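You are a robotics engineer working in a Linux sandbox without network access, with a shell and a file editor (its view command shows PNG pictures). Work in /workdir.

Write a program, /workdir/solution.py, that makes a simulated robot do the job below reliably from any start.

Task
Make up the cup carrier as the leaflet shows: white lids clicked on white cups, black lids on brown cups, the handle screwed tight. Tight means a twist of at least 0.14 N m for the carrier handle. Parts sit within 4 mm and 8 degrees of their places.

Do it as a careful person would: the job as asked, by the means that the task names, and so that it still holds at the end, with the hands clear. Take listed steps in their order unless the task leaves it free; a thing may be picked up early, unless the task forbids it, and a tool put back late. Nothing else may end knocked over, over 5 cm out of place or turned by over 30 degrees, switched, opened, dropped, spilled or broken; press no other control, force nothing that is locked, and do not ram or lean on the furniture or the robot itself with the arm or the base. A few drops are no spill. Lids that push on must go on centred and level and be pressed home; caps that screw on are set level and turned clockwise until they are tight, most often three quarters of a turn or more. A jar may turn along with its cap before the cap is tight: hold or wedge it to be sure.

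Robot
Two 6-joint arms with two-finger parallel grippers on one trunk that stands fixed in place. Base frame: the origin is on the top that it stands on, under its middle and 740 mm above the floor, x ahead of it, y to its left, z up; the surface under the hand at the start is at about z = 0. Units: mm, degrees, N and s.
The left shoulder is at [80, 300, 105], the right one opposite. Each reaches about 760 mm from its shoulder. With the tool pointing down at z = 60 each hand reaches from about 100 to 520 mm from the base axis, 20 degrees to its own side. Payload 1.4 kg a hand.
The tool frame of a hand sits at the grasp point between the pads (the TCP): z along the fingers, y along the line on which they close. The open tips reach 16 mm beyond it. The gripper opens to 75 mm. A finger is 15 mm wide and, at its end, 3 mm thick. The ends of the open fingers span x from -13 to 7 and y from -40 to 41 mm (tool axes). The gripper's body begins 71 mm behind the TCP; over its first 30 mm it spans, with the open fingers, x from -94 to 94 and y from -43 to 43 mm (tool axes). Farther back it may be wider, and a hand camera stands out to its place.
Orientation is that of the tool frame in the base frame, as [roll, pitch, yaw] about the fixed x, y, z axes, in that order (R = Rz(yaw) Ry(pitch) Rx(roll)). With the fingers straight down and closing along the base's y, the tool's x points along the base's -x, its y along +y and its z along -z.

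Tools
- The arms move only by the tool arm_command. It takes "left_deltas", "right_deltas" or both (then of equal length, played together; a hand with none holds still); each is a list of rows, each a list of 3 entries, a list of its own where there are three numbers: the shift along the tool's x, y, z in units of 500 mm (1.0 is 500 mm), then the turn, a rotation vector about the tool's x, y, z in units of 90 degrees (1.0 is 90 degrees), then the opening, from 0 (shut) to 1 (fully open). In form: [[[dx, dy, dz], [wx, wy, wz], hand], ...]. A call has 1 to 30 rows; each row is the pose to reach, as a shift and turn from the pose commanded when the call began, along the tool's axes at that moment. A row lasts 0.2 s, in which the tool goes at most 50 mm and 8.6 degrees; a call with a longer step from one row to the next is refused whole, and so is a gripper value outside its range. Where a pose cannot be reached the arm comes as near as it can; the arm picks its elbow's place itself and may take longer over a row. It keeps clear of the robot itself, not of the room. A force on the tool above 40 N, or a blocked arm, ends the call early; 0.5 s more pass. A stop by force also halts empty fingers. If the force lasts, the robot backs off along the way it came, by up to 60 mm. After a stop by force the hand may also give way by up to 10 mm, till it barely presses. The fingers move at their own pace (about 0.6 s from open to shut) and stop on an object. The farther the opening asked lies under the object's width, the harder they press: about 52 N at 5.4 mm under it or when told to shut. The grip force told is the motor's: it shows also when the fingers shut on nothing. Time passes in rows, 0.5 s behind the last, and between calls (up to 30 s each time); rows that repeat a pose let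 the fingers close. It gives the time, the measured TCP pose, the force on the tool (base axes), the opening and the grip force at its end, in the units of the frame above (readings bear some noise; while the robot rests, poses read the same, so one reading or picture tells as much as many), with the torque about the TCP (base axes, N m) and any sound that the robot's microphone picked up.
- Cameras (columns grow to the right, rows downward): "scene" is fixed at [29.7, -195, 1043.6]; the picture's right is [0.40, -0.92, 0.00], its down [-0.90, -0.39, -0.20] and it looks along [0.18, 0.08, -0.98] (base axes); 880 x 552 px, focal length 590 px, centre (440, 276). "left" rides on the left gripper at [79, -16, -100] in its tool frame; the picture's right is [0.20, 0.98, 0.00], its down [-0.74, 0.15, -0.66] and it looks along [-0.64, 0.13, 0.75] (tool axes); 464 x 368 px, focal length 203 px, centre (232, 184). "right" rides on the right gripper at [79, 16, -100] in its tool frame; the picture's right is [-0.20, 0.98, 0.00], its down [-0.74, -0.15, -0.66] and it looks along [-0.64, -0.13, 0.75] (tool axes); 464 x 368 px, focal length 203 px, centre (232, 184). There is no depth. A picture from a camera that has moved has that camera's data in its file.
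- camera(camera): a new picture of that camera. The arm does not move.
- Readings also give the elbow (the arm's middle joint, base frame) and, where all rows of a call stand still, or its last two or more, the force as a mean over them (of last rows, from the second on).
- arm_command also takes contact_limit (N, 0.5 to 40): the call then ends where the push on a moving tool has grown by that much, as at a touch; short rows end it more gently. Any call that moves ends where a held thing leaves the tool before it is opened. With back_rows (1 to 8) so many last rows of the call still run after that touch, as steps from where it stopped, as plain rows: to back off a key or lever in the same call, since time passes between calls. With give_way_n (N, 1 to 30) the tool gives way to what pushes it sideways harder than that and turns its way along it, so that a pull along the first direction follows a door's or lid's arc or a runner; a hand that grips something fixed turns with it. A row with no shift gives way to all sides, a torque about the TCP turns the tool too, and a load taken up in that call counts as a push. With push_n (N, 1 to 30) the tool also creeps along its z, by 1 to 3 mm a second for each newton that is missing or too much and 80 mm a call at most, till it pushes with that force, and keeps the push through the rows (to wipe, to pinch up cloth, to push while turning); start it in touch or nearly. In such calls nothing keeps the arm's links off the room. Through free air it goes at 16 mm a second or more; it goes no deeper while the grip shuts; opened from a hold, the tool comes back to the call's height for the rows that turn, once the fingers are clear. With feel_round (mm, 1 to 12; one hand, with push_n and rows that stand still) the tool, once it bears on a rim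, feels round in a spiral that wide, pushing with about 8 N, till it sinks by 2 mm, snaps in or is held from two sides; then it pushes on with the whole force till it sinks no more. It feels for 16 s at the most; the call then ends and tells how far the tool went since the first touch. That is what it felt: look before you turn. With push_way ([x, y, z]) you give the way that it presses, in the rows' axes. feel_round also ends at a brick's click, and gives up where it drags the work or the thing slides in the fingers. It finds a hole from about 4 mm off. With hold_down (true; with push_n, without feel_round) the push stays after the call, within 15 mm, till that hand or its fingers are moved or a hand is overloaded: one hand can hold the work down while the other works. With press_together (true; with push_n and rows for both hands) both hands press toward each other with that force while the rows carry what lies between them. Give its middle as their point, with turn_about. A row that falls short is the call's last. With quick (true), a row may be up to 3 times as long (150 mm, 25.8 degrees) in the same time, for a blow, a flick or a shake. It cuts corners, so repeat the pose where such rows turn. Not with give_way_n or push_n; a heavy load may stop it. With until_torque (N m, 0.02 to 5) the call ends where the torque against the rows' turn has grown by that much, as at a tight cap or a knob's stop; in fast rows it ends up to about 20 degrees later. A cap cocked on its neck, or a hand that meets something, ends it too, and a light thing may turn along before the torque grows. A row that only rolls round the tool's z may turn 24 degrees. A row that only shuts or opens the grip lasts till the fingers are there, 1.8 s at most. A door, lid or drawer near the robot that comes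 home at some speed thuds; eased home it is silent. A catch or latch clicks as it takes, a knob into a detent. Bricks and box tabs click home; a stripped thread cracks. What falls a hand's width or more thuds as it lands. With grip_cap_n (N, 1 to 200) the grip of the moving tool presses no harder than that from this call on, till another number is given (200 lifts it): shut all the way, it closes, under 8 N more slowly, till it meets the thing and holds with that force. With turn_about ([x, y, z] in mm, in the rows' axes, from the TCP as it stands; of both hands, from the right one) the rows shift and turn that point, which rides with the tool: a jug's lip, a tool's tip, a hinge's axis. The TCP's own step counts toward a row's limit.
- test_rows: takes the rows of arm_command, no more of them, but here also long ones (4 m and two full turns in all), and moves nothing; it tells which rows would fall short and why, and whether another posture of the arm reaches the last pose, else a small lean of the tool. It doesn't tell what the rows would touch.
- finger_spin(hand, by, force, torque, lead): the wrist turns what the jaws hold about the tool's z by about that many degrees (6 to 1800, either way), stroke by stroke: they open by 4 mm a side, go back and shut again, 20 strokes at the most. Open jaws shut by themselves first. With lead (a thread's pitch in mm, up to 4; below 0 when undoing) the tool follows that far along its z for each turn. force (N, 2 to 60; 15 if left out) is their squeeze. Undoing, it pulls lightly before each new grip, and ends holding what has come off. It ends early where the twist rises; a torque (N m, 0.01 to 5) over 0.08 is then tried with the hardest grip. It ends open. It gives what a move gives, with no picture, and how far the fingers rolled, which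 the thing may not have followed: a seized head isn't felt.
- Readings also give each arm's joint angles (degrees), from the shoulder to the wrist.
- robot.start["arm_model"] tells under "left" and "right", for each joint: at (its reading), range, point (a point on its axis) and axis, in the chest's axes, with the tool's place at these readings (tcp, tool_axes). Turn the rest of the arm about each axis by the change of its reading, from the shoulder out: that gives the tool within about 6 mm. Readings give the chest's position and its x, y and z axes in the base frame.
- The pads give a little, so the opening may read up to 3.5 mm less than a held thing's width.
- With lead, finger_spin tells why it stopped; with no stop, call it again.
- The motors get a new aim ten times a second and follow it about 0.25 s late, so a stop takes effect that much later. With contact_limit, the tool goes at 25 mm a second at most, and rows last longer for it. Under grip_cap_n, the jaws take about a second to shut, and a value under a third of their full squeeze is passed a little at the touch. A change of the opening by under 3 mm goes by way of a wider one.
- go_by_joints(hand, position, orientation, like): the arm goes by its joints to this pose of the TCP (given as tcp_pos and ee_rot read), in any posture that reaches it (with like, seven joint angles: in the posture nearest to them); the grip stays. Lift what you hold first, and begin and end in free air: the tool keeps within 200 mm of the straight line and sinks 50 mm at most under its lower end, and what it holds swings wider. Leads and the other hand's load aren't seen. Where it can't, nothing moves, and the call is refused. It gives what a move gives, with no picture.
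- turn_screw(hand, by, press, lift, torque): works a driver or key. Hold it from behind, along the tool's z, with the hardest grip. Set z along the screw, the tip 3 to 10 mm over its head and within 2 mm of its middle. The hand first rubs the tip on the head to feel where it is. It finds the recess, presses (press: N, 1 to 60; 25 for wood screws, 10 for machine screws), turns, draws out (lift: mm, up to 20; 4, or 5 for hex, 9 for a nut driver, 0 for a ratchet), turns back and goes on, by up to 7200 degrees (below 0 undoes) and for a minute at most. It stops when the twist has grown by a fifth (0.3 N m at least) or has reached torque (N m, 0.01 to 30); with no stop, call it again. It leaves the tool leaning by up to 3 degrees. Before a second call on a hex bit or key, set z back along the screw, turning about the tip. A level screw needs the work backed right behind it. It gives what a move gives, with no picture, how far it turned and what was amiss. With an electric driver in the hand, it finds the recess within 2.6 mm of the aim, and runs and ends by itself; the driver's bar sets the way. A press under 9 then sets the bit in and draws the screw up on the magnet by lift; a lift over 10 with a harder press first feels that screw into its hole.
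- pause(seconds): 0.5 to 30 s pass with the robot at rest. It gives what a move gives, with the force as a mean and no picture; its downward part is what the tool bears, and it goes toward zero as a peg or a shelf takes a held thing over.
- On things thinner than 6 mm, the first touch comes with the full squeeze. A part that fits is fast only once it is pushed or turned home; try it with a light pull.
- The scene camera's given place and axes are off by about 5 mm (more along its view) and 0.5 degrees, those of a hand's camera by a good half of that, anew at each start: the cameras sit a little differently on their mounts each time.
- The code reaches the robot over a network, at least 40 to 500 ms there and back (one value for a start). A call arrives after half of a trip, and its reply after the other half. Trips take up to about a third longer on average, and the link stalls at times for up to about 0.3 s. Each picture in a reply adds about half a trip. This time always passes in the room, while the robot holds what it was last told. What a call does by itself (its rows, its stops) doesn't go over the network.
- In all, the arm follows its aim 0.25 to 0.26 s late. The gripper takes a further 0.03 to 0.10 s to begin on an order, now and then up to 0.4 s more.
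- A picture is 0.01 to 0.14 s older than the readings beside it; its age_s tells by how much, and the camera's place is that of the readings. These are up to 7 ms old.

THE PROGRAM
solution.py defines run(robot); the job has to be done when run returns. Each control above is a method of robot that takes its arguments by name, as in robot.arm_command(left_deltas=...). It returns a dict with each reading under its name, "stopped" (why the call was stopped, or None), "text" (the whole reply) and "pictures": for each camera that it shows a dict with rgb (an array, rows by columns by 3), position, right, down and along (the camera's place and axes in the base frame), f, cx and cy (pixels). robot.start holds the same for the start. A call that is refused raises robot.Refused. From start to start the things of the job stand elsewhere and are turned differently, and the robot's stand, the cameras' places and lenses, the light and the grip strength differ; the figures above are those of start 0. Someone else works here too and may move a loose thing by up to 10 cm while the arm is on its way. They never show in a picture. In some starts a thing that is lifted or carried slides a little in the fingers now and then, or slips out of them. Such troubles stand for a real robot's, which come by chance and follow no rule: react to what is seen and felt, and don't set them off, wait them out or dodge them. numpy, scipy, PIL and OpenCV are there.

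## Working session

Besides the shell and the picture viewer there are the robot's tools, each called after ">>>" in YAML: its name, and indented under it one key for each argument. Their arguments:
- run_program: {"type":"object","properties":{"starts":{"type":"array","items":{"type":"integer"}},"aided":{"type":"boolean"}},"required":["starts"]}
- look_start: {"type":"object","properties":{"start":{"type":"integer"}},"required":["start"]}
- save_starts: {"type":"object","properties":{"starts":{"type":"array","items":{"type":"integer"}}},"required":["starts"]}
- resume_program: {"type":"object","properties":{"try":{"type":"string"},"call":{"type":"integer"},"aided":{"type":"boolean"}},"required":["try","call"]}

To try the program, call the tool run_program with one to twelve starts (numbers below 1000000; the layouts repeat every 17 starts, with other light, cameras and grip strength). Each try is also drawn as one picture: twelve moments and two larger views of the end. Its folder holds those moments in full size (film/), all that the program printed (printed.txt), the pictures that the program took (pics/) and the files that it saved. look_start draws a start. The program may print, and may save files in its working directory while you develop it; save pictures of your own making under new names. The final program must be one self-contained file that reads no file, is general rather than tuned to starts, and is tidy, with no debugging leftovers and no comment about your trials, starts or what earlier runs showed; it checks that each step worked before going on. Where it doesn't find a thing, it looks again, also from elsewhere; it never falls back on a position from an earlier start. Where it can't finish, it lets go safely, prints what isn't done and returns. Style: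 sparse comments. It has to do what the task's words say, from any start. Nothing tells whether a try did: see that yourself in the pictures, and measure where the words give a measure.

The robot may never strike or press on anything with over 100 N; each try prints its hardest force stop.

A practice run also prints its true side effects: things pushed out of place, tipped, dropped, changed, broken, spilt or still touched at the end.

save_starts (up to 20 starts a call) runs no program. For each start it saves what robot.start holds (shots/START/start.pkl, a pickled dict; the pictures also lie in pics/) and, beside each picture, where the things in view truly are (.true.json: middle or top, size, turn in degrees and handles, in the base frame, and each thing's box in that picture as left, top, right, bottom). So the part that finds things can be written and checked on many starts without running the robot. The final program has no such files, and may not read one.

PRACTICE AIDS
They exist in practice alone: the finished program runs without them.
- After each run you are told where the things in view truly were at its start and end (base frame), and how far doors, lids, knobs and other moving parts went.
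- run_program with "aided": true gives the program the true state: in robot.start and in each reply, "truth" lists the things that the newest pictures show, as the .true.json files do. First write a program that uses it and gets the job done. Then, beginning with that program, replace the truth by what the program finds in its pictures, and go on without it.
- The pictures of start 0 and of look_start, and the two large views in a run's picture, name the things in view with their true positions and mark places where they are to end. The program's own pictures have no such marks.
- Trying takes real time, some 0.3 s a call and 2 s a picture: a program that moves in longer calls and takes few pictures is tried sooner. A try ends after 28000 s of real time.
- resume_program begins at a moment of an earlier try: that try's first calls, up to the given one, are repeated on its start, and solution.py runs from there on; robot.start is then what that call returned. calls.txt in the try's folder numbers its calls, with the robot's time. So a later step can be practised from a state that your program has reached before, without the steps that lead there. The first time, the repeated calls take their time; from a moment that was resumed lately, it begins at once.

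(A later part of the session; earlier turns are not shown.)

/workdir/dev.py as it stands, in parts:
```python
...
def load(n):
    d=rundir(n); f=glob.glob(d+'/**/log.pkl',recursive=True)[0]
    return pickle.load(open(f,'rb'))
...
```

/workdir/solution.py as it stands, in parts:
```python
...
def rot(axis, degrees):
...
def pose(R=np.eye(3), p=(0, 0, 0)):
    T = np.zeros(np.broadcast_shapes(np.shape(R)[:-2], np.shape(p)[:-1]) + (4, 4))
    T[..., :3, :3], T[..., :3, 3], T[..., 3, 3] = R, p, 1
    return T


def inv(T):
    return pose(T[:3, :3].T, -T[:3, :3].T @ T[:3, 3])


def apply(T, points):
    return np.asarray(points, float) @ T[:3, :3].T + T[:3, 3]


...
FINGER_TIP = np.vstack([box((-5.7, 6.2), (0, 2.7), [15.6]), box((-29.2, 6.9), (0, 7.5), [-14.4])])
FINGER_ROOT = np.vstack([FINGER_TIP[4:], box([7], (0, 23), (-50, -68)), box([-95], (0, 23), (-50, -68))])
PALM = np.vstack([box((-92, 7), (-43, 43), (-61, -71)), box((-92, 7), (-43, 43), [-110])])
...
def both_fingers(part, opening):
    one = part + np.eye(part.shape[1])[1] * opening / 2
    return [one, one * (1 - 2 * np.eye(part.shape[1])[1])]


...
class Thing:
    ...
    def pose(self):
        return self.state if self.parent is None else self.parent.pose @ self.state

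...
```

View /workdir/tmp/a.png

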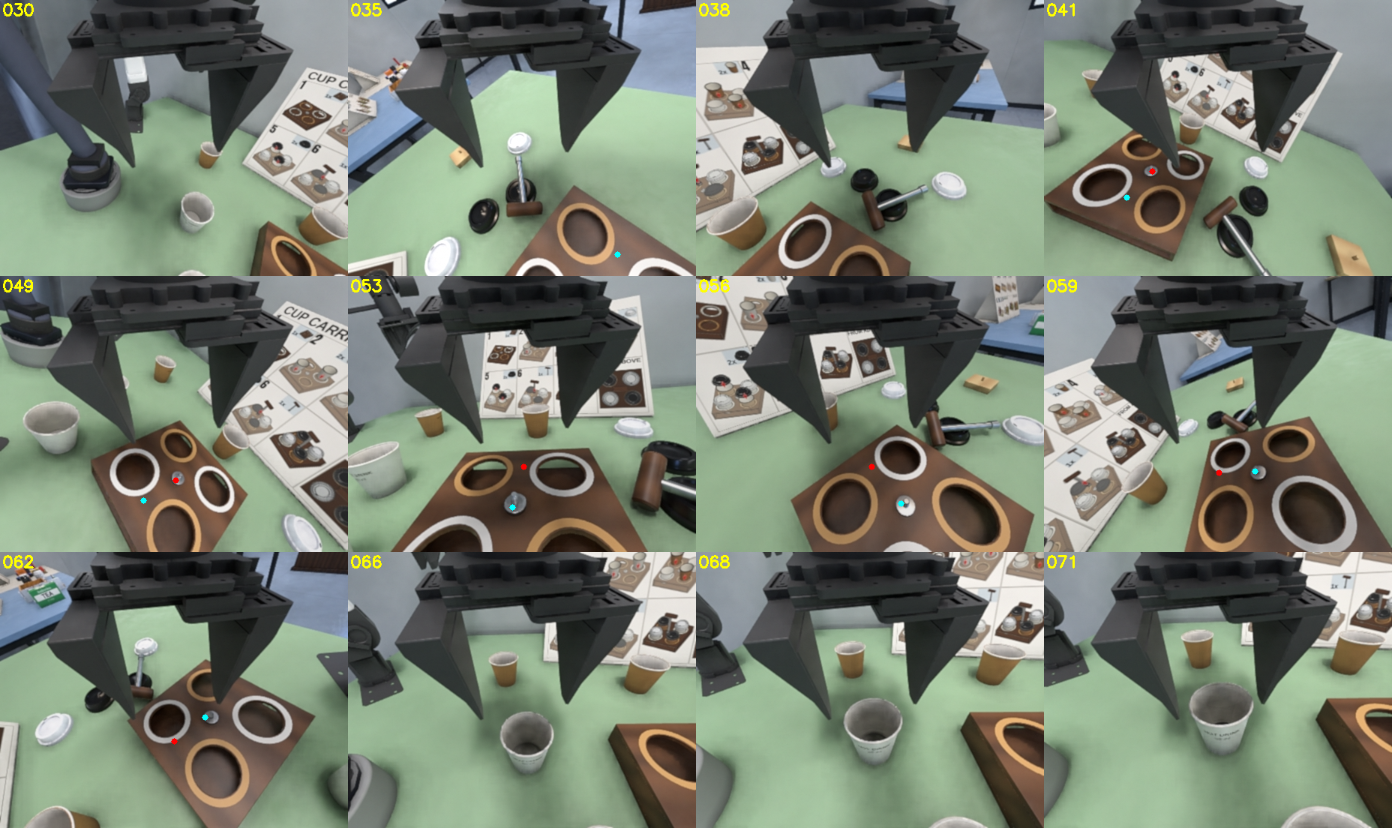

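```bash
cd /workdir && cat > tmp/m2.py <<'E'
import json,numpy as np,sys
sys.path.insert(0,'/workdir')
from solution import *
cam=pose(rot("z",90+11.72)@rot("x",-41.08),[78.8,16.4,-100])
for n in ['049','053','056']:
    c=json.load(open('runs/036_start1014/pics/%s_right.json'%n))
    T=pose(np.array([c['right'],c['down'],c['along']]).T,c['position'])@inv(cam)
    pts=apply(T,np.vstack(both_fingers(FINGER_TIP,75)+both_fingers(FINGER_ROOT,75)+[PALM]))
    print(n,'tcp',T[:3,3].round(),'lowest',pts[pts[:,2].argmin()].round())
E
python3 tmp/m2.py; sed -n 1130,1640p solution.py
```

```text
049 tcp [ 285. -221.  144.] lowest [ 256. -238.  116.]
053 tcp [ 315. -240.   99.] lowest [ 352. -254.   81.]
056 tcp [ 321. -221.  112.] lowest [ 331. -260.   95.]
        self.chain = Chain(side, world.robot.start["arm_model"][side])
        world.belief.add(self.chain, self.chain.spread)
        self.q = self.chain.angles(world.robot.start[side + "_joint angles"])
        self.play = np.zeros(6)
        self.read(world.robot.start)
        self.aim = self.q.copy()
        self.opening = min(self.gap, OPEN)
        self.friction = np.array([0.22, 0.5, 0.45, 0.35, 0.4, 0.4])
        self.sag = np.zeros(6)
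        self.push = 0.0
        self.heard = ""
        self.held = self.hold = None
        self.barred = []
        self.calibrated = self.adrift = False

    @property
    def pose(self):
        return self.chain.tool(self.q + self.play)

    @property
    def lean(self):
        return np.degrees(np.arcsin(-self.pose[2, 0]))

    def sway(self):
        return [(self.chain.span, self.chain.sway(self.q + self.play, False))]

    def read(self, reply):
        R = Rotation.from_euler("xyz", reply[self.side + "_ee_rot"], degrees=True).as_matrix()
        q = self.chain.angles(reply[self.side + "_joint angles"])
        finer = self.chain.solve(pose(R, reply[self.side + "_tcp_pos"]), False)
        q = finer if np.abs(finer - q).max() < 0.5 else q
        keep = np.exp(-np.abs(q - self.q).max() / 15)
        self.world.belief.loosen(self.chain, self.chain.slop * np.sqrt(1 - keep ** 2), keep)
        self.play = np.clip(self.play - (q - self.q), -BACKLASH, BACKLASH)
        self.q, self.reply = q, reply
        self.gap = reply[self.side + "_opening"]
        self.force = np.array(reply.get(self.side + "_mean force", reply[self.side + "_force"]))
        self.torque = np.array(reply[self.side + "_torque"])

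    def rows(self, aims):
        steps = inv(self.chain.tool(self.aim, False)) @ self.chain.tool(aims, False)
        return {self.side + "_deltas": [[(D[:3, 3] / 500).round(7).tolist(), (turn_of(D) / 90).round(7).tolist(),
                                         float(self.opening / OPEN)] for D in steps]}

    def ask(self, aims):
        """What the robot has to say against these aims."""
        try:
            return self.world.robot.test_rows(**self.rows(aims))["text"]
        except self.world.robot.Refused:
            return ""

    def allowed(self, tool):
        """Whether the robot will go to a pose that is close to its own body."""
        hand = apply(tool, [0 * UP, -TOOL])
        if min(norm((hand - t.at)[:, :2]).min() for t in self.world.fixed if t.shape in (MAST, ARM_FOOT)) > 240:
            return True
        return "no clear posture" not in self.ask(np.linspace(self.aim, self.chain.solve(shifted(tool, -6 * UP)), 8))

    def send(self, aims, **options):
        """Plays joint aims as rows; returns why the robot stopped early, if it did."""
        for first in range(0, len(aims), 28):
            some = np.array(aims[first:first + 28], float)
            reply = self.world.robot.arm_command(**self.rows(some), **options)
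            self.read(reply)
            self.heard += str(reply.get("heard") or "")
            done = rows_reached(reply["text"], len(some))
            self.aim = np.vstack([self.aim, some])[done]
            if reply["stopped"]:
                self.aim, self.push, self.adrift = self.q + self.sag, 0.0, True
                return reply["stopped"]
            if done < len(some):
                self.barred.append(self.q + np.clip(some[-1] - self.aim, -4, 4))
                self.adrift = True
                return "out of reach"
        return None

    def give(self, q, push):
        """How far the soft joints must be overdriven for the tool to push straight down."""
        frames = self.chain.frames(q)
        at = frames[-1][..., :3, 3]
        torques = [(F[..., :3, "xyz".index(a)] * np.cross(UP, at - F[..., :3, 3])).sum(-1) * push / 1000
                   for F, a in zip(frames, JOINT_AXES)]
        return np.degrees(np.stack(torques, -1) / STIFFNESS)

    def in_range(self, aims):
        return np.clip(aims, self.chain.low - [0, 0, 4, 0, 0, 0] + 0.1, self.chain.high - 0.1)

    def follow(self, path, speed=28.0, free=True, push=0.0, **options):
        """Goes along joint postures, easing in and out and leading each joint by its friction."""
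        path = np.vstack([line(a, b, 1.0) for a, b in zip([self.q, *path], path)])
        T = self.chain.tool(path, False)
        turn = np.degrees(norm(np.diff(T[:, :3, :3], axis=0).reshape(-1, 9)) / np.sqrt(2))
        run = np.r_[0, np.cumsum(np.maximum(norm(np.diff(T[:, :3, 3], axis=0)), 6 * turn) + 1e-6)]
        t = np.linspace(0, 1, 3 + int(1.3 * run[-1] / speed))
        at = run[-1] * (0.2 * t + 0.8 * (3 * t ** 2 - 2 * t ** 3))
        qs = np.array([np.interp(at, run, joint) for joint in path.T]).T
        lead = np.clip(np.diff(qs, axis=0) / 0.03, -1, 1)
        aims = qs[1:] + self.sag + lead * self.friction + self.give(qs[1:], self.push + t[1:] * (push - self.push))
        self.push = push
        aims = self.in_range(aims)
        stopped = self.send(np.vstack([line(self.aim, aims[0])[1:-1], aims, aims[-1], aims[-1]]), **options)
        if stopped and free:
            raise Setback(f"the {self.side} arm stopped: {stopped}")
        if free:
            miss = np.clip(path[-1] - self.q, -1, 1)
            self.sag = np.clip(self.sag + 0.35 * miss, -2, 2)
            self.friction = np.clip(self.friction + 0.15 * miss * lead[-1], 0.05, 1.5)
        return stopped

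    def straight(self, goal, start=None):
        """Postures along the straight way to a tool pose."""
        start = self.pose if start is None else start
        count = 2 + int(max(norm(goal[:3, 3] - start[:3, 3]) / 8, norm(turn_of(inv(start) @ goal)) / 4))
        return self.chain.solve(np.array([blend(start, goal, t) for t in np.linspace(0, 1, count)[1:]]))

    def glide(self, goal, speed=12.0, **options):
        path = self.straight(goal)
        if self.chain.slack(path).min() < -2:
            raise Setback(f"the {self.side} arm cannot reach that far")
        return self.follow(path - np.clip(self.play - (path - self.q), -BACKLASH, BACKLASH), speed, **options)

    def ease(self):
        self.follow([self.q], free=False)

    def rise(self, height):
        """Goes straight up as far as the wrist allows, and the rest of the way from the shoulder."""
        if not self.held and abs(self.pose[2, 1]) > 0.4:
            # The lower finger would hook what lies between the two.
            self.glide(self.pose @ pose(p=-32 * UP))
        path = np.vstack([self.q, self.straight(shifted(self.pose, height * UP))])
        count = np.argmin(np.r_[True, self.chain.slack(path[1:]) > 0.5, False])
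        rest = height * (len(path) - count) / (len(path) - 1) / norm(self.pose[:2, 3] - self.chain.foot[:2])
        self.follow([*path[1:count], path[count - 1] - [0, np.degrees(rest), 0, 0, 0, 0]], 12)

    def off(self, goal, point):
        return apply(goal, point) - apply(self.pose, point)

    def settle(self, goal, point=(0, 0, 10), within=0.8):
        sag, before = self.sag, None
        for attempt in range(6):
            miss = self.off(goal, point)
            if norm(miss) < within and norm(turn_of(inv(goal) @ self.pose)) < 1.2:
                return
            if attempt > 1 and norm(miss) > 5.5 and norm(miss - before) < 3:
                self.sag = sag
                raise Setback(f"something is in the {self.side} hand's way")
            before = miss
            self.glide(goal)

    def grip(self, opening, force=200):
        self.opening = float(np.clip(opening, 0, OPEN))
        self.send([self.aim] * 2, grip_cap_n=force)
        for _ in range(4):
            before = self.gap
            if abs(self.gap - self.opening) < 1:
                return
            self.send([self.aim] * 2)
            if abs(self.gap - before) < 0.5:
                return

    def twist(self, count):
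        """The torque about the vertical, as the mean of so many readings."""
        readings = [self.torque[2]]
        while len(readings) < count:
            self.send([self.aim])
            readings.append(self.torque[2])
        return np.mean(readings)

    def feels(self, width):
        return max(width - 12, 4) < self.gap < width + 5

    def balls(self, q, gap):
        """Balls that cover the fingers, the rest of the hand, the links, and what is held."""
        frames = self.chain.frames(q)
        camera = CAMERA_BALLS * [1, self.chain.signs[0], 1, 1]
        links = np.concatenate([moved(frames[k], balls) for k, balls in LINK_BALLS.items()], -2)
        load = np.zeros((0, 4))
        if self.held:
            points = apply(self.held.state, self.held.shape.body)
            load = np.c_[points, np.ones(len(points))]
        return (moved(frames[-1], np.vstack(both_fingers(FINGER_BALLS, gap))),
                moved(frames[-1], np.vstack([PALM_BALLS, camera])), links, moved(frames[-1], load))

    def clearance(self, qs, gap=None, touching=()):
        """The least room around the arm at each posture; fingers and load need none from what is `touching`."""
        fingers, hand, links, load = self.balls(np.atleast_2d(qs), self.gap if gap is None else gap)
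        balls = np.concatenate([hand + [0, 0, 0, 3], links[:, :-2] + [0, 0, 0, 6], fingers, load], 1)
        body = balls.shape[1] - fingers.shape[1] - load.shape[1]
        room = balls[..., 2] - balls[..., 3]
        room[:, body:body + fingers.shape[1]] -= self.world.unknown_height()
        if TABLE in touching:
            room[:, body:] += 60 * (room[:, body:] > -0.3)
            room[:, body + fingers.shape[1]:] = 60
        if self.held:
            room[:, -1] = np.minimum(room[:, -1], self.world.inside_table(load[:, -1, :2]) / 3)
        room = np.minimum(room, 60)
        for thing in self.world.things + self.world.fixed:
            if thing is self.held:
                continue
            some = balls[:, :body + fingers.shape[1]] if thing in touching else balls
            p = apply(inv(thing.pose), some[..., :3])
            for solid in thing.shape.solids:
                near = np.nonzero(norm(p - solid.middle) - some[..., 3] < solid.radius + 60)
                apart = solid.distance(p[near]) - some[..., 3][near] - 6 * (thing.shape in (LEAFLET, WALL, MAST))
                exempt = (thing in touching) & (near[1] >= body) & (apart > -2)
                room[near] = np.minimum(room[near], apart + 60 * exempt)
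        other = next(arm for arm in self.world.arms.values() if arm is not self)
        theirs = np.vstack(other.balls(other.q, other.gap)[1:3])[None] + [0, 0, 0, 25]
        ends = np.concatenate([hand[:, -4:], fingers[:, ::5]], 1)
        pairs = ((balls[:, :body + 40:2], theirs), (ends, links[:, len(LINK_BALLS[3]):]))
        gaps = [(norm(a[:, :, None, :3] - b[:, None, :, :3]) - a[:, :, None, 3] - b[:, None, :, 3]).min((1, 2))
                for a, b in pairs]
        gaps += [3 * norm((np.atleast_2d(qs) - q) * [1, 1, 1, 1, 1, 0.3]) - 20 for q in self.barred]
        return np.min([room.min(1), *gaps], axis=0)

    def rate(self, tools, gap, touching=(), lift=0.0):
        """How easily the arm takes each tool pose and those above it; minus infinity if it can't."""
        slack, room = np.full((2, len(tools)), 99.0)
        for height in dict.fromkeys((lift, lift / 2, 0.0)):
            q = self.chain.solve(shifted(tools, height * UP))
            slack = np.minimum(slack, self.chain.slack(q) + 2 * (height > 0))
            fit = (slack > 3) & (room > 3)
            if fit.any():
                room[fit] = np.minimum(room[fit], self.clearance(q[fit], gap, touching))
        score = -40 / np.maximum(slack, 1) - 60 / np.maximum(room, 1) - (q[:, 4] / 40) ** 2 - (q[:, 5] / 70) ** 2
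        return np.where((slack > 3) & (room > 3), score, -np.inf)

    def farthest(self, tools, touching, push):
        """The index of the last of these poses to which the arm can go, one after the other, while pushing."""
        count = np.argmin(np.r_[True, np.isfinite(self.rate(tools[1:], OPEN, touching)), False])
        path = self.chain.solve(tools[:count])
        reached = rows_reached(self.ask(self.in_range(path + self.give(path, push))), count)
        self.barred += list(path[reached:])
        return max(reached - 1, 0)

    def choose(self, tools, scores):
        """The index of the best of these poses that the robot allows; those that it doesn't are struck off."""
        while np.isfinite(scores.max()) and not self.allowed(tools[scores.argmax()]):
            scores[scores.argmax()] = -np.inf
        return scores.argmax()

    def route(self, goal):
        """Postures by which to reach another one through free air, or None."""
        ends = np.array([self.q, goal])
        ends_room, ends_at = self.clearance(ends), self.chain.tool(ends)[:, :3, 3]
        rng = np.random.default_rng(0)

        def clear(a, b, margin):
            qs = line(a, b, 2.0)
            away = norm(self.chain.tool(qs)[:, None, :3, 3] - ends_at)
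            return (self.clearance(qs) >= np.minimum(margin, (ends_room - 2 + 0.15 * away).min(1))).all()

        def refused(path):
            qs = np.vstack([line(a, b, 1.0) for a, b in zip(path, path[1:])])
            return self.adrift and "body" in self.ask(qs[np.linspace(1, len(qs) - 1, 28).astype(int)])

        def raised(q, by, scatter=0.0):
            q = q + by * np.array([0, -1, -0.15, 0.4, 0, 0]) + scatter * rng.normal(size=6) * [1, 0.6, 0.8, 1, 1, 2]
            return np.clip(q, self.chain.low + 2, self.chain.high - 2)

        for margin in (28, 16, 8):
            options = [[]] + [[raised(q, by) for q in ends] for by in (6, 12, 20, 30, 45)]
            options += [[raised(q, rng.uniform(0, 45), 12) for q in ends] for _ in range(50)]
            for vias in options:
                path = [self.q, *vias, goal]
                if all(clear(a, b, margin) for a, b in zip(path, path[1:])) and not refused(path):
                    return path[1:]
        return None

    def travel(self, goal):
        path = self.route(goal)
        if path is None:
            raise Setback(f"the {self.side} arm finds no free way")
        for q in path:
            self.anchor()
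            self.follow([q])

    def anchor(self):
        """After a stop the robot's own aim is unknown; a move to a stated pose makes it known again."""
        if self.adrift and self.clearance(self.q)[0] > 15 and self.chain.slack(self.q) > 1:
            T = self.chain.tool(self.q, False)
            try:
                reply = self.world.robot.go_by_joints(
                    hand=self.side, position=T[:3, 3].tolist(), like=self.reply[self.side + "_joint angles"],
                    orientation=Rotation.from_matrix(T[:3, :3]).as_euler("xyz", degrees=True).tolist())
            except self.world.robot.Refused:
                return
            self.aim, self.adrift = self.q, False
            self.read(reply)


# ---------------------------------------------------------------- choosing grasps

HOVER = 50.0
SPINS = pose(rot("z", np.arange(0.0, 360, 15)))
CUP_FORCE = 3
BAR_PAD = np.array([-1.0, 0, 4])


def leaning(azimuth, lean, pad, at):
    """Tool poses that close level, lean towards an azimuth and have a point of the pads at a place."""
    R = rot("z", azimuth) @ rot("y", 180 - np.asarray(lean))
    return pose(R, at - R @ pad)


def over(tool, floor=1.2, gap=0.0):
    """A tool pose, raised as far as its fingertips need to stay over a floor."""
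    return shifted(tool, max(0, floor - apply(tool, np.vstack(both_fingers(FINGER_TIP, gap)))[:, 2].min()) * UP)


class Grip:
    """A way to hold a thing: the tool's pose in its frame, which may be spun about its axis."""

    def __init__(self, tool, width, force, cost=0.0, spins=True, spare=24):
        self.tool, self.width, self.force, self.cost, self.spins = tool, width, force, cost, spins
        self.opening = min(width + spare, OPEN)


def grips(shape, start):
    for lean in range(-90, 91, 5):
        cost = abs(lean - 10) / 10
        if shape is CUP:
            yield Grip(leaning(0, lean, (-1, 0, 2), 55.5 * UP), CUP_WIDTH, CUP_FORCE, cost)
            if start[2, 2] < 0.97:
                yield Grip(leaning(0, lean, (0, 0, 7), 55.5 * UP), CUP_WIDTH, CUP_FORCE, cost + 12, spare=11)
        elif shape is HANDLE:
            yield Grip(leaning(0, lean, BAR_PAD, HANDLE.middle), 20, 200, cost)
            yield Grip(leaning(90, lean, (0, 0, 10.5), HANDLE.middle), 56, 200, cost + 2)
        elif abs(lean) < 50 or 0.1 < start[2, 2] < 0.9:
            yield Grip(over(leaning(0, lean, (0, 0, 13), 4 * UP)), 60, 20, cost)
            if start[2, 3] > 20:
                yield Grip(over(leaning(0, lean, (0, 0, 13), 11 * UP), 8), 51, 12, cost + 4, spare=15)
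    # Further ways to hold what has fallen over, so as to shift or turn it: spots on its round parts.
    spots = {CUP: [(55.5 * UP, 2, CUP_WIDTH), (14 * UP, 2, 43)],
             HANDLE: [(z * UP, 2, 10) for z in (60, 76, 44, 24)] + [((x, 0, BAR_HEIGHT), 0, 20) for x in (-19, 19)]}
    for rank, (spot, axis, width) in enumerate(spots.get(shape, [(3 * UP, 2, 60)]) if start[2, 2] < 0.7 else ()):
        for lean, turn in itertools.product(range(-45, 56, 10), range(0, 360, 15 if start[2, 2] < -0.9 else 180)):
            pad = (-1, 0, 5) if shape is CUP else (0, 0, 12)
            tool = over(leaning(heading(start[:, axis]) + turn, lean, pad, apply(start, spot)))
            yield Grip(inv(start) @ tool, width, {CUP: CUP_FORCE, HANDLE: 200}.get(shape, 20),
                       9 + rank / 4 + abs(lean - 10) / 10, spins=False)


class Place:
    """Where a thing is to go: a spot on another thing, or a pose on the table."""

    def __init__(self, base, spot, lift=HOVER, turns=SPINS):
        self.base, self.spot, self.lift, self.turns = base, spot, lift, turns

    @property
    def at(self):
        return apply(self.base.pose, self.spot) if self.base else self.spot


def takes(arm, thing, start=None):
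    """Each grip that an arm can get on a thing, the cheapest first, with its holds and how easy each is."""
    if arm.held is thing and start is None:
        yield arm.hold, inv(thing.state)[None], np.zeros(1)
        return
    start = thing.pose if start is None else start
    spins = SPINS[::12]
    if thing.shape is not HANDLE:
        spins = pose(rot("z", heading(start[2]))) @ (SPINS if start[2, 2] > 0.75 else spins)
    for grip in sorted(grips(thing.shape, start), key=lambda g: g.cost):
        holds = spins @ grip.tool if grip.spins else grip.tool[None]
        ease = arm.rate(start @ holds, grip.opening, (thing, TABLE), HOVER)
        if np.isfinite(ease.max()):
            yield grip, holds, ease


class Plan:
    """The best way for an arm to take a thing to a place, if there is one."""

    def __init__(self, arm, thing, place, start=None, options=None):
        self.arm, self.thing, self.place, self.score = arm, thing, place, -np.inf
        goals = shifted(place.turns, place.at)
        for grip, holds, take in options or takes(arm, thing, start):
            if -grip.cost - 4 < self.score:
                break
            if take.max() - grip.cost <= self.score:
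                continue
            gives = goals @ pose(rot("z", (thing.shape is not HANDLE) * (90 - heading(holds[0, :, 1])))) @ holds[0]
            give = arm.rate(gives, min(grip.width + 14, OPEN), (thing, TABLE, place.base), place.lift)
            if thing.shape is HANDLE and place.base:
                give = np.minimum(give, np.roll(give, 2))
            if take.max() + give.max() - grip.cost <= self.score:
                continue
            i = take.argmax() if arm.held is thing or start is not None else arm.choose(thing.pose @ holds, take)
            j = arm.choose(gives, give)
            if take[i] + give[j] - grip.cost > self.score:
                self.score, self.grip = take[i] + give[j] - grip.cost, grip
                self.hold, self.goal, self.facing = holds[i], goals[j], gives[j]

    def __bool__(self):
        return bool(np.isfinite(self.score))

    def grasp(self, height):
        """The tool pose so far over the hold on the thing as it now lies."""
        return shifted(over(self.thing.pose @ self.hold, 0.6, self.grip.opening), height * UP)

    def tool(self, height):
        """The tool pose that has the thing, as it now lies in the hand, so far over its place."""
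        held = self.thing.state
        tool = pose(aligning((self.facing @ held)[:3, 2], self.goal[:3, 2])) @ self.facing
        tool = shifted(tool, self.place.at + height * UP - (tool @ held)[:3, 3])
        return over(tool, CARRIER_TOP + 5 if self.place.base else 0, self.arm.gap)


def best_of(plans):
    return max(plans, key=lambda plan: plan.score, default=None)


# ---------------------------------------------------------------- looking about and handling

REST = np.array([0.0, -15, 97, 86, 0, 0])


class Worker:
    def __init__(self, robot):
        self.world = World(robot)
        self.main, self.helper = self.world.arms["right"], self.world.arms["left"]
        self.ready = False
        self.alarms = []

    @property
    def carrier(self):
        return self.world.all(CARRIER)[0]

    def get_clear(self, arm):
        """Draws the hand back from the leaflet if it is beside it, then up."""
        hand = np.vstack(arm.balls(arm.q, arm.gap)[:2])[:, :3]
        if any(t.distance(hand).min() < 90 for t in self.world.fixed if t.shape is LEAFLET):
            out = (arm.pose[:3, 3] - arm.chain.foot) * [1, 1, 0]
            path = arm.straight(shifted(arm.pose, -unit(out) * np.clip(norm(out) - 180, 0, 110)))
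            arm.follow(np.clip(path, arm.chain.low + 1, arm.chain.high - 1))
        if arm.pose[2, 3] < 160:
            arm.follow([arm.q - [0, 8, 0, 0, 0, 0]], 12)

    def get_ready(self):
        """Finds the table and the leaflet, parks the arms, and picks the one nearer to the carrier for the work."""
        world = self.world
        found = world.find_room(world.picture("scene"))
        for arm in world.arms.values():
            self.get_clear(arm)
            self.rest(arm)
        if not found:
            for arm in world.arms.values():
                self.rest(arm, 75)
            world.find_room(world.picture("scene"))
        if world.find_carrier(world.picture("scene")):
            self.main, self.helper = sorted(world.arms.values(), key=lambda a: norm(a.chain.foot - self.carrier.at))
        self.ready = True

    def rest(self, arm, outward=0):
        for yaw in (outward, outward / 2, 0, -12, -24, -36):
            q = (REST - [yaw, 0, 0, 0, 0, 0]) * arm.chain.signs
            if arm.clearance(q)[0] > 25:
                if np.abs(q - arm.q).max() > 3:
                    arm.travel(q)
                return

    def make_room_for(self, arm):
        self.rest(*((self.helper, 0) if arm is self.main else (self.main, 75)))

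    def sweep(self, arm, lean=0):
        """Pictures from the hand as it swings over the table."""
        views = []
        for k, yaw in enumerate(range(-85, 112, 28)):
            q = (REST + [yaw, 0, 0, -lean, 8 * (-1) ** k, 15 * (-1) ** (k // 2)]) * arm.chain.signs
            if arm.clearance(q)[0] > 25 and arm.route(q):
                arm.travel(q)
                views.append(self.world.look(arm.side))
        return views

    def take_stock(self):
        """Looks the whole table over, from more and more places, until every part is found."""
        world = self.world
        for thing in world.things:
            thing.credit = min(thing.credit, 0)
        views, world.searching = [], True
        for arm, lean in ((self.main, 0), (self.main, 18), (self.helper, 0)):
            self.make_room_for(arm)
            self.rest(arm, 75 * (arm is self.main))
            views.append(world.look("scene"))
            if not world.all(CARRIER) or self.carrier.verdict != "seen":
                world.find_carrier(views[-1])
            views += self.sweep(arm, lean)
            if not world.all(CARRIER) or self.carrier.credit < 0:
                any(world.find_carrier(view) for view in views[::-1])
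            for thing in [t for t in world.things if t.shape is not CARRIER and t.freedom is not HELD]:
                if thing.credit < (thing.parent is None and thing.shape is not BLOCK):
                    world.lose(thing)
            if world.all(CARRIER):
                self.find_parts(arm, views, lean > 0)
            if world.complete():
                break
        world.searching = False
        if not world.all(CARRIER):
            raise Stuck("the carrier is not to be seen")

    def find_parts(self, arm, views, insist):
        """Finds the lacking parts in these pictures, with a closer look from several sides where there is doubt."""
        world = self.world
        if not world.lacking():
            return
        finder = Finder(world, views)
        doubtful = finder.discover()
        points = [t.middle for t in doubtful]
        for shape in set(world.lacking()) - {BLOCK} if insist else ():
            points += itertools.islice(finder.peaks(shape), 1)
        for point in points:
```

>>> run_program:
  starts: [1015,1016,1017,1018,1019,20017,31416,47051,58222,69003,70124,88888]

```text
start 1015: the program ran to its end; ended at 932 s after 529 calls; force stops 0; side effects: none; picture: runs/037_start1015/film.png
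truly, at the start (base frame, mm): cup carrier middle [376.0, -158.0, 24.0], turned -145.0 degrees; tasting cup middle [142.0, -171.0, 29.0], turned -42.0 degrees; tasting cup middle [202.0, -65.0, 29.0], turned -137.0 degrees; tasting cup middle [160.0, 25.0, 29.0], turned -111.0 degrees; tasting cup middle [87.0, -92.0, 29.0], turned -6.0 degrees; sip lid middle [490.0, -299.0, 9.0], turned 129.0 degrees; sip lid middle [203.0, -399.0, 9.0], turned -130.0 degrees; sip lid middle [220.0, -264.0, 9.0], turned -25.0 degrees; sip lid middle [612.0, -186.0, 9.0], turned -141.0 degrees; carrier handle middle [386.0, -335.0, 55.0], turned -143.0 degrees; leaflet middle [460.0, 85.0, 133.0], turned -42.0 degrees
truly, at the end (base frame, mm): cup carrier middle [378.0, -157.0, 24.0], turned -147.0 degrees; tasting cup middle [367.0, -214.0, 35.0], turned -54.0 degrees; tasting cup middle [434.0, -168.0, 35.0], turned 161.0 degrees; tasting cup middle [390.0, -100.0, 35.0], turned -169.0 degrees; tasting cup middle [322.0, -145.0, 35.0], turned -54.0 degrees; sip lid middle [367.0, -214.0, 67.0], turned 143.0 degrees; sip lid middle [434.0, -168.0, 67.0], turned -61.0 degrees; sip lid middle [390.0, -100.0, 67.0], turned 84.0 degrees; sip lid middle [322.0, -145.0, 67.0], turned 178.0 degrees; carrier handle middle [378.0, -157.0, 94.0], turned -137.0 degrees; leaflet middle [460.0, 85.0, 133.0], turned -42.0 degrees; peg block middle [548.0, -428.0, 13.0], turned -45.0 degrees
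The carrier is made up.

start 1016: the program ran to its end; ended at 904 s after 542 calls; force stops 0; side effects: none; picture: runs/037_start1016/film.png
truly, at the start (base frame, mm): cup carrier middle [308.0, -259.0, 24.0], turned -18.0 degrees; tasting cup middle [164.0, -94.0, 29.0], turned -164.0 degrees; tasting cup middle [222.0, 5.0, 29.0], turned -48.0 degrees; tasting cup middle [270.0, 107.0, 29.0], turned 70.0 degrees; tasting cup middle [151.0, 94.0, 29.0], turned 136.0 degrees; sip lid middle [452.0, -102.0, 9.0], turned -17.0 degrees; sip lid middle [529.0, -165.0, 9.0], turned -12.0 degrees; sip lid middle [588.0, -296.0, 9.0], turned 158.0 degrees; sip lid middle [534.0, -455.0, 9.0], turned -127.0 degrees; carrier handle middle [695.0, -419.0, 55.0], turned -55.0 degrees; leaflet middle [533.0, 94.0, 133.0], turned -52.0 degrees; peg block middle [619.0, -428.0, 13.0], turned -45.0 degrees
truly, at the end (base frame, mm): cup carrier middle [312.0, -257.0, 24.0], turned -22.0 degrees; tasting cup middle [258.0, -279.0, 35.0], turned 107.0 degrees; tasting cup middle [334.0, -310.0, 35.0], turned -77.0 degrees; tasting cup middle [366.0, -234.0, 35.0], turned 6.0 degrees; tasting cup middle [289.0, -204.0, 35.0], turned 53.0 degrees; sip lid middle [258.0, -279.0, 67.0], turned -15.0 degrees; sip lid middle [289.0, -204.0, 67.0], turned 9.0 degrees; sip lid middle [366.0, -234.0, 67.0], turned 177.0 degrees; sip lid middle [334.0, -310.0, 67.0], turned -116.0 degrees; carrier handle middle [312.0, -257.0, 94.0], turned 25.0 degrees; leaflet middle [533.0, 94.0, 133.0], turned -52.0 degrees; peg block middle [619.0, -428.0, 13.0], turned -45.0 degrees
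The carrier is made up.

start 1017: the program ran to its end; ended at 903 s after 526 calls; force stops 0; side effects: none; picture: runs/037_start1017/film.png
truly, at the start (base frame, mm): cup carrier middle [346.0, -191.0, 24.0], turned -45.0 degrees; tasting cup middle [479.0, -90.0, 29.0], turned 82.0 degrees; tasting cup middle [263.0, -51.0, 29.0], turned -127.0 degrees; tasting cup middle [181.0, -250.0, 29.0], turned 9.0 degrees; tasting cup middle [114.0, -18.0, 29.0], turned 11.0 degrees; sip lid middle [555.0, -239.0, 9.0], turned 2.0 degrees; sip lid middle [426.0, -482.0, 9.0], turned 131.0 degrees; sip lid middle [576.0, -533.0, 9.0], turned 155.0 degrees; sip lid middle [689.0, -346.0, 9.0], turned 177.0 degrees; carrier handle middle [517.0, -319.0, 55.0], turned -8.0 degrees; leaflet middle [556.0, 60.0, 133.0], turned -44.0 degrees
truly, at the end (base frame, mm): cup carrier middle [350.0, -189.0, 24.0], turned -48.0 degrees; tasting cup middle [293.0, -186.0, 35.0], turned 70.0 degrees; tasting cup middle [353.0, -131.0, 35.0], turned 167.0 degrees; tasting cup middle [406.0, -192.0, 35.0], turned 37.0 degrees; tasting cup middle [348.0, -248.0, 35.0], turned -16.0 degrees; sip lid middle [406.0, -192.0, 67.0], turned -27.0 degrees; sip lid middle [353.0, -131.0, 67.0], turned 156.0 degrees; sip lid middle [293.0, -186.0, 67.0], turned -174.0 degrees; sip lid middle [348.0, -248.0, 67.0], turned 175.0 degrees; carrier handle middle [350.0, -189.0, 94.0], turned 42.0 degrees; leaflet middle [556.0, 60.0, 133.0], turned -44.0 degrees; peg block middle [619.0, -428.0, 13.0], turned -45.0 degrees
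The carrier is made up.

start 1018: the program ran to its end; ended at 949 s after 601 calls; force stops 0; side effects: none; picture: runs/037_start1018/film.png
truly, at the start (base frame, mm): cup carrier middle [435.0, -201.0, 24.0], turned -140.0 degrees; tasting cup middle [274.0, -249.0, 29.0], turned 138.0 degrees; tasting cup middle [303.0, -106.0, 29.0], turned -12.0 degrees; tasting cup middle [261.0, 45.0, 29.0], turned 115.0 degrees; tasting cup middle [154.0, -171.0, 29.0], turned 9.0 degrees; sip lid middle [576.0, -288.0, 9.0], turned 128.0 degrees; sip lid middle [314.0, -344.0, 9.0], turned -133.0 degrees; sip lid middle [533.0, -476.0, 9.0], turned 34.0 degrees; sip lid middle [659.0, -330.0, 9.0], turned 143.0 degrees; carrier handle middle [452.0, -433.0, 55.0], turned 3.0 degrees; leaflet middle [532.0, 82.0, 133.0], turned -46.0 degrees
truly, at the end (base frame, mm): cup carrier middle [437.0, -199.0, 24.0], turned -142.0 degrees; tasting cup middle [431.0, -255.0, 35.0], turned 121.0 degrees; tasting cup middle [445.0, -140.0, 35.0], turned 79.0 degrees; tasting cup middle [379.0, -192.0, 35.0], turned -3.0 degrees; sip lid middle [445.0, -140.0, 67.0], turned 111.0 degrees; sip lid middle [495.0, -207.0, 67.0], turned -96.0 degrees; sip lid middle [431.0, -255.0, 67.0], turned 99.0 degrees; sip lid middle [379.0, -192.0, 67.0], turned 135.0 degrees; carrier handle middle [437.0, -199.0, 94.0], turned 28.0 degrees; leaflet middle [532.0, 82.0, 133.0], turned -46.0 degrees; peg block middle [619.0, -428.0, 13.0], turned -45.0 degrees
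Looking again: a cup is not where it was
The carrier is made up.

start 1019: the program ran to its end; ended at 958 s after 577 calls; force stops 0; side effects: none; picture: runs/037_start1019/film.png
truly, at the start (base frame, mm): cup carrier middle [361.0, -179.0, 24.0], turned 134.0 degrees; tasting cup middle [282.0, -321.0, 29.0], turned -30.0 degrees; tasting cup middle [124.0, -60.0, 29.0], turned 153.0 degrees; tasting cup middle [279.0, 32.0, 29.0], turned -131.0 degrees; tasting cup middle [167.0, -225.0, 29.0], turned -38.0 degrees; sip lid middle [493.0, -115.0, 9.0], turned 131.0 degrees; sip lid middle [347.0, -374.0, 9.0], turned 125.0 degrees; sip lid middle [438.0, -445.0, 9.0], turned -111.0 degrees; sip lid middle [570.0, -248.0, 9.0], turned 0.0 degrees; carrier handle middle [665.0, -491.0, 55.0], turned -87.0 degrees; peg block middle [619.0, -428.0, 13.0], turned -45.0 degrees; leaflet middle [533.0, 85.0, 133.0], turned -50.0 degrees
truly, at the end (base frame, mm): cup carrier middle [305.0, -159.0, 24.0], turned 131.0 degrees; tasting cup middle [364.0, -163.0, 35.0], turned -52.0 degrees; tasting cup middle [308.0, -101.0, 35.0], turned -147.0 degrees; tasting cup middle [247.0, -155.0, 35.0], turned -167.0 degrees; tasting cup middle [302.0, -216.0, 35.0], turned -37.0 degrees; sip lid middle [364.0, -163.0, 67.0], turned 146.0 degrees; sip lid middle [308.0, -101.0, 67.0], turned 132.0 degrees; sip lid middle [247.0, -155.0, 67.0], turned -93.0 degrees; sip lid middle [302.0, -216.0, 67.0], turned -9.0 degrees; carrier handle middle [305.0, -159.0, 94.0], turned -49.0 degrees; leaflet middle [533.0, 85.0, 133.0], turned -50.0 degrees; peg block middle [619.0, -428.0, 13.0], turned -45.0 degrees
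Looking again: a carrier is not where it was
The carrier is made up.

start 20017: the program ran to its end; ended at 1043 s after 523 calls; force stops 0; side effects: none; picture: runs/037_start20017/film.png
truly, at the start (base frame, mm): cup carrier middle [369.0, -173.0, 24.0], turned 166.0 degrees; tasting cup middle [225.0, -347.0, 29.0], turned 160.0 degrees; tasting cup middle [141.0, -200.0, 29.0], turned -63.0 degrees; tasting cup middle [220.0, 16.0, 29.0], turned -176.0 degrees; tasting cup middle [133.0, -54.0, 29.0], turned 47.0 degrees; sip lid middle [527.0, -252.0, 9.0], turned -30.0 degrees; sip lid middle [344.0, -480.0, 9.0], turned 89.0 degrees; sip lid middle [453.0, -601.0, 9.0], turned -43.0 degrees; sip lid middle [503.0, -368.0, 9.0], turned -70.0 degrees; carrier handle middle [437.0, -488.0, 55.0], turned 50.0 degrees; leaflet middle [545.0, 8.0, 133.0], turned -38.0 degrees; peg block middle [583.0, -463.0, 13.0], turned -45.0 degrees
truly, at the end (base frame, mm): cup carrier middle [372.0, -168.0, 24.0], turned 161.0 degrees; tasting cup middle [321.0, -194.0, 35.0], turned -131.0 degrees; tasting cup middle [398.0, -221.0, 35.0], turned -56.0 degrees; tasting cup middle [425.0, -143.0, 35.0], turned 116.0 degrees; tasting cup middle [347.0, -116.0, 35.0], turned 21.0 degrees; sip lid middle [321.0, -194.0, 67.0], turned -40.0 degrees; sip lid middle [398.0, -221.0, 67.0], turned 140.0 degrees; sip lid middle [425.0, -143.0, 67.0], turned 15.0 degrees; sip lid middle [347.0, -116.0, 67.0], turned -50.0 degrees; carrier handle middle [372.0, -168.0, 94.0], turned 132.0 degrees; peg block middle [583.0, -463.0, 13.0], turned -45.0 degrees; leaflet middle [545.0, 8.0, 133.0], turned -38.0 degrees
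Looking again: a cup is not where it was
The carrier is made up.

start 31416: the program ran to its end; ended at 1102 s after 615 calls; force stops 0; side effects: none; picture: runs/037_start31416/film.png
truly, at the start (base frame, mm): cup carrier middle [268.0, -162.0, 24.0], turned 64.0 degrees; tasting cup middle [112.0, -67.0, 29.0], turned -27.0 degrees; tasting cup middle [50.0, 89.0, 29.0], turned 94.0 degrees; tasting cup middle [428.0, -91.0, 29.0], turned 165.0 degrees; tasting cup middle [348.0, -16.0, 29.0], turned -47.0 degrees; sip lid middle [484.0, -459.0, 9.0], turned 70.0 degrees; sip lid middle [428.0, -264.0, 9.0], turned -9.0 degrees; sip lid middle [292.0, -407.0, 9.0], turned -21.0 degrees; sip lid middle [602.0, -269.0, 9.0], turned 57.0 degrees; carrier handle middle [497.0, -168.0, 55.0], turned 6.0 degrees; peg block middle [583.0, -392.0, 13.0], turned -45.0 degrees; leaflet middle [522.0, 77.0, 133.0], turned -47.0 degrees
truly, at the end (base frame, mm): cup carrier middle [269.0, -163.0, 24.0], turned 63.0 degrees; tasting cup middle [287.0, -218.0, 35.0], turned -46.0 degrees; tasting cup middle [251.0, -106.0, 35.0], turned -171.0 degrees; tasting cup middle [323.0, -145.0, 35.0], turned -71.0 degrees; sip lid middle [287.0, -218.0, 67.0], turned 102.0 degrees; sip lid middle [323.0, -145.0, 67.0], turned 43.0 degrees; sip lid middle [251.0, -106.0, 67.0], turned 30.0 degrees; sip lid middle [215.0, -181.0, 67.0], turned 77.0 degrees; carrier handle middle [269.0, -163.0, 94.0], turned 44.0 degrees; leaflet middle [522.0, 77.0, 133.0], turned -47.0 degrees; peg block middle [583.0, -392.0, 13.0], turned -45.0 degrees
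Looking again: the right arm stopped: stopped in row 9 (right hand): the held thing left the tool; the commanded pose is now the measured one
Looking again: the right arm stopped: stopped in row 9 (right hand): the held thing left the tool; the commanded pose is now the measured one
The carrier is made up.

start 47051: the program ran to its end; ended at 1083 s after 569 calls; force stops 0; side effects: none; picture: runs/037_start47051/film.png
truly, at the start (base frame, mm): cup carrier middle [376.0, -158.0, 24.0], turned -145.0 degrees; tasting cup middle [142.0, -171.0, 29.0], turned -42.0 degrees; tasting cup middle [202.0, -65.0, 29.0], turned -137.0 degrees; tasting cup middle [160.0, 25.0, 29.0], turned -111.0 degrees; tasting cup middle [87.0, -92.0, 29.0], turned -6.0 degrees; sip lid middle [490.0, -299.0, 9.0], turned 129.0 degrees; sip lid middle [203.0, -399.0, 9.0], turned -130.0 degrees; sip lid middle [612.0, -186.0, 9.0], turned -141.0 degrees; carrier handle middle [386.0, -335.0, 55.0], turned -143.0 degrees; peg block middle [548.0, -428.0, 13.0], turned -45.0 degrees; leaflet middle [460.0, 86.0, 133.0], turned -43.0 degrees
truly, at the end (base frame, mm): cup carrier middle [309.0, -162.0, 24.0], turned -146.0 degrees; tasting cup middle [298.0, -218.0, 35.0], turned -40.0 degrees; tasting cup middle [367.0, -172.0, 35.0], turned 124.0 degrees; tasting cup middle [319.0, -106.0, 35.0], turned -166.0 degrees; tasting cup middle [253.0, -152.0, 35.0], turned -63.0 degrees; sip lid middle [319.0, -106.0, 67.0], turned -133.0 degrees; sip lid middle [367.0, -172.0, 67.0], turned -49.0 degrees; sip lid middle [298.0, -218.0, 67.0], turned -91.0 degrees; sip lid middle [253.0, -152.0, 67.0], turned -174.0 degrees; carrier handle middle [309.0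, -162.0, 94.0], turned -137.0 degrees; leaflet middle [460.0, 86.0, 133.0], turned -43.0 degrees; peg block middle [548.0, -428.0, 13.0], turned -45.0 degrees
Looking again: a carrier is not where it was
The carrier is made up.

start 58222: the program ran to its end; ended at 962 s after 532 calls; force stops 0; side effects: none; picture: runs/037_start58222/film.png
truly, at the start (base frame, mm): cup carrier middle [346.0, -191.0, 24.0], turned -45.0 degrees; tasting cup middle [479.0, -90.0, 29.0], turned 82.0 degrees; tasting cup middle [263.0, -51.0, 29.0], turned -127.0 degrees; tasting cup middle [181.0, -250.0, 29.0], turned 9.0 degrees; tasting cup middle [114.0, -18.0, 29.0], turned 11.0 degrees; sip lid middle [555.0, -239.0, 9.0], turned 2.0 degrees; sip lid middle [426.0, -482.0, 9.0], turned 131.0 degrees; sip lid middle [576.0, -533.0, 9.0], turned 155.0 degrees; sip lid middle [689.0, -346.0, 9.0], turned 177.0 degrees; carrier handle middle [517.0, -319.0, 55.0], turned -8.0 degrees; leaflet middle [556.0, 60.0, 133.0], turned -44.0 degrees
truly, at the end (base frame, mm): cup carrier middle [351.0, -191.0, 24.0], turned -47.0 degrees; tasting cup middle [294.0, -189.0, 35.0], turned 74.0 degrees; tasting cup middle [353.0, -132.0, 35.0], turned 159.0 degrees; tasting cup middle [408.0, -193.0, 35.0], turned 52.0 degrees; tasting cup middle [350.0, -248.0, 35.0], turned -20.0 degrees; sip lid middle [408.0, -193.0, 67.0], turned -29.0 degrees; sip lid middle [353.0, -132.0, 67.0], turned 159.0 degrees; sip lid middle [294.0, -189.0, 67.0], turned -176.0 degrees; sip lid middle [350.0, -248.0, 67.0], turned -176.0 degrees; carrier handle middle [351.0, -191.0, 94.0], turned 42.0 degrees; leaflet middle [556.0, 60.0, 133.0], turned -44.0 degrees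; peg block middle [619.0, -428.0, 13.0], turned -45.0 degrees
Looking again: a cup is not where it was
The carrier is made up.

start 69003: the program ran to its end; ended at 992 s after 536 calls; force stops 0; side effects: none; picture: runs/037_start69003/film.png
truly, at the start (base frame, mm): cup carrier middle [268.0, -162.0, 24.0], turned 64.0 degrees; tasting cup middle [112.0, -67.0, 29.0], turned -27.0 degrees; tasting cup middle [50.0, 89.0, 29.0], turned 94.0 degrees; tasting cup middle [428.0, -91.0, 29.0], turned 165.0 degrees; tasting cup middle [348.0, -16.0, 29.0], turned -47.0 degrees; sip lid middle [484.0, -459.0, 9.0], turned 70.0 degrees; sip lid middle [428.0, -264.0, 9.0], turned -9.0 degrees; sip lid middle [292.0, -407.0, 9.0], turned -21.0 degrees; sip lid middle [602.0, -269.0, 9.0], turned 57.0 degrees; carrier handle middle [497.0, -168.0, 55.0], turned 6.0 degrees; peg block middle [583.0, -392.0, 13.0], turned -45.0 degrees; leaflet middle [522.0, 77.0, 133.0], turned -47.0 degrees
truly, at the end (base frame, mm): cup carrier middle [267.0, -161.0, 24.0], turned 62.0 degrees; tasting cup middle [251.0, -106.0, 35.0], turned -11.0 degrees; tasting cup middle [285.0, -216.0, 35.0], turned 175.0 degrees; tasting cup middle [324.0, -145.0, 35.0], turned -66.0 degrees; sip lid middle [285.0, -216.0, 67.0], turned 109.0 degrees; sip lid middle [324.0, -145.0, 67.0], turned 40.0 degrees; sip lid middle [251.0, -106.0, 67.0], turned 25.0 degrees; sip lid middle [213.0, -178.0, 67.0], turned 66.0 degrees; carrier handle middle [267.0, -161.0, 94.0], turned 44.0 degrees; leaflet middle [522.0, 77.0, 133.0], turned -47.0 degrees; peg block middle [583.0, -392.0, 13.0], turned -45.0 degrees
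The carrier is made up.

start 70124: the program ran to its end; ended at 1065 s after 538 calls; force stops 0; side effects: none; picture: runs/037_start70124/film.png
truly, at the start (base frame, mm): cup carrier middle [361.0, -179.0, 24.0], turned 134.0 degrees; tasting cup middle [282.0, -321.0, 29.0], turned -30.0 degrees; tasting cup middle [124.0, -60.0, 29.0], turned 153.0 degrees; tasting cup middle [279.0, 32.0, 29.0], turned -131.0 degrees; tasting cup middle [167.0, -225.0, 29.0], turned -38.0 degrees; sip lid middle [493.0, -115.0, 9.0], turned 131.0 degrees; sip lid middle [347.0, -374.0, 9.0], turned 125.0 degrees; sip lid middle [438.0, -445.0, 9.0], turned -111.0 degrees; sip lid middle [570.0, -248.0, 9.0], turned 0.0 degrees; carrier handle middle [665.0, -491.0, 55.0], turned -87.0 degrees; peg block middle [619.0, -428.0, 13.0], turned -45.0 degrees; leaflet middle [533.0, 85.0, 133.0], turned -50.0 degrees
truly, at the end (base frame, mm): cup carrier middle [332.0, -123.0, 24.0], turned 133.0 degrees; tasting cup middle [276.0, -121.0, 35.0], turned 16.0 degrees; tasting cup middle [336.0, -64.0, 35.0], turned -153.0 degrees; tasting cup middle [391.0, -125.0, 35.0], turned 177.0 degrees; tasting cup middle [330.0, -180.0, 35.0], turned -20.0 degrees; sip lid middle [391.0, -125.0, 67.0], turned 83.0 degrees; sip lid middle [336.0, -64.0, 67.0], turned -136.0 degrees; sip lid middle [276.0, -121.0, 67.0], turned -96.0 degrees; sip lid middle [330.0, -180.0, 67.0], turned -16.0 degrees; carrier handle middle [332.0, -123.0, 94.0], turned -48.0 degrees; leaflet middle [533.0, 85.0, 133.0], turned -50.0 degrees; peg block middle [619.0, -428.0, 13.0], turned -45.0 degrees
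Looking again: a carrier is not where it was
The carrier is made up.

start 88888: the program ran to its end; ended at 1072 s after 529 calls; force stops 0; side effects: none; picture: runs/037_start88888/film.png
truly, at the start (base frame, mm): cup carrier middle [376.0, -158.0, 24.0], turned -145.0 degrees; tasting cup middle [142.0, -171.0, 29.0], turned -42.0 degrees; tasting cup middle [202.0, -65.0, 29.0], turned -137.0 degrees; tasting cup middle [160.0, 25.0, 29.0], turned -111.0 degrees; tasting cup middle [87.0, -92.0, 29.0], turned -6.0 degrees; sip lid middle [490.0, -299.0, 9.0], turned 129.0 degrees; sip lid middle [203.0, -399.0, 9.0], turned -130.0 degrees; sip lid middle [220.0, -264.0, 9.0], turned -25.0 degrees; sip lid middle [612.0, -186.0, 9.0], turned -141.0 degrees; carrier handle middle [386.0, -335.0, 55.0], turned -143.0 degrees; peg block middle [548.0, -428.0, 13.0], turned -45.0 degrees; leaflet middle [458.0, 94.0, 133.0], turned -44.0 degrees
truly, at the end (base frame, mm): cup carrier middle [375.0, -159.0, 24.0], turned -146.0 degrees; tasting cup middle [363.0, -216.0, 35.0], turned -49.0 degrees; tasting cup middle [432.0, -171.0, 35.0], turned 157.0 degrees; tasting cup middle [387.0, -102.0, 35.0], turned -170.0 degrees; tasting cup middle [318.0, -148.0, 35.0], turned -68.0 degrees; sip lid middle [363.0, -216.0, 67.0], turned 139.0 degrees; sip lid middle [432.0, -171.0, 67.0], turned -69.0 degrees; sip lid middle [387.0, -102.0, 67.0], turned 81.0 degrees; sip lid middle [318.0, -148.0, 67.0], turned 168.0 degrees; carrier handle middle [375.0, -159.0, 94.0], turned -137.0 degrees; leaflet middle [458.0, 94.0, 133.0], turned -44.0 degrees; peg block middle [548.0, -428.0, 13.0], turned -45.0 degrees
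The carrier is made up.
```

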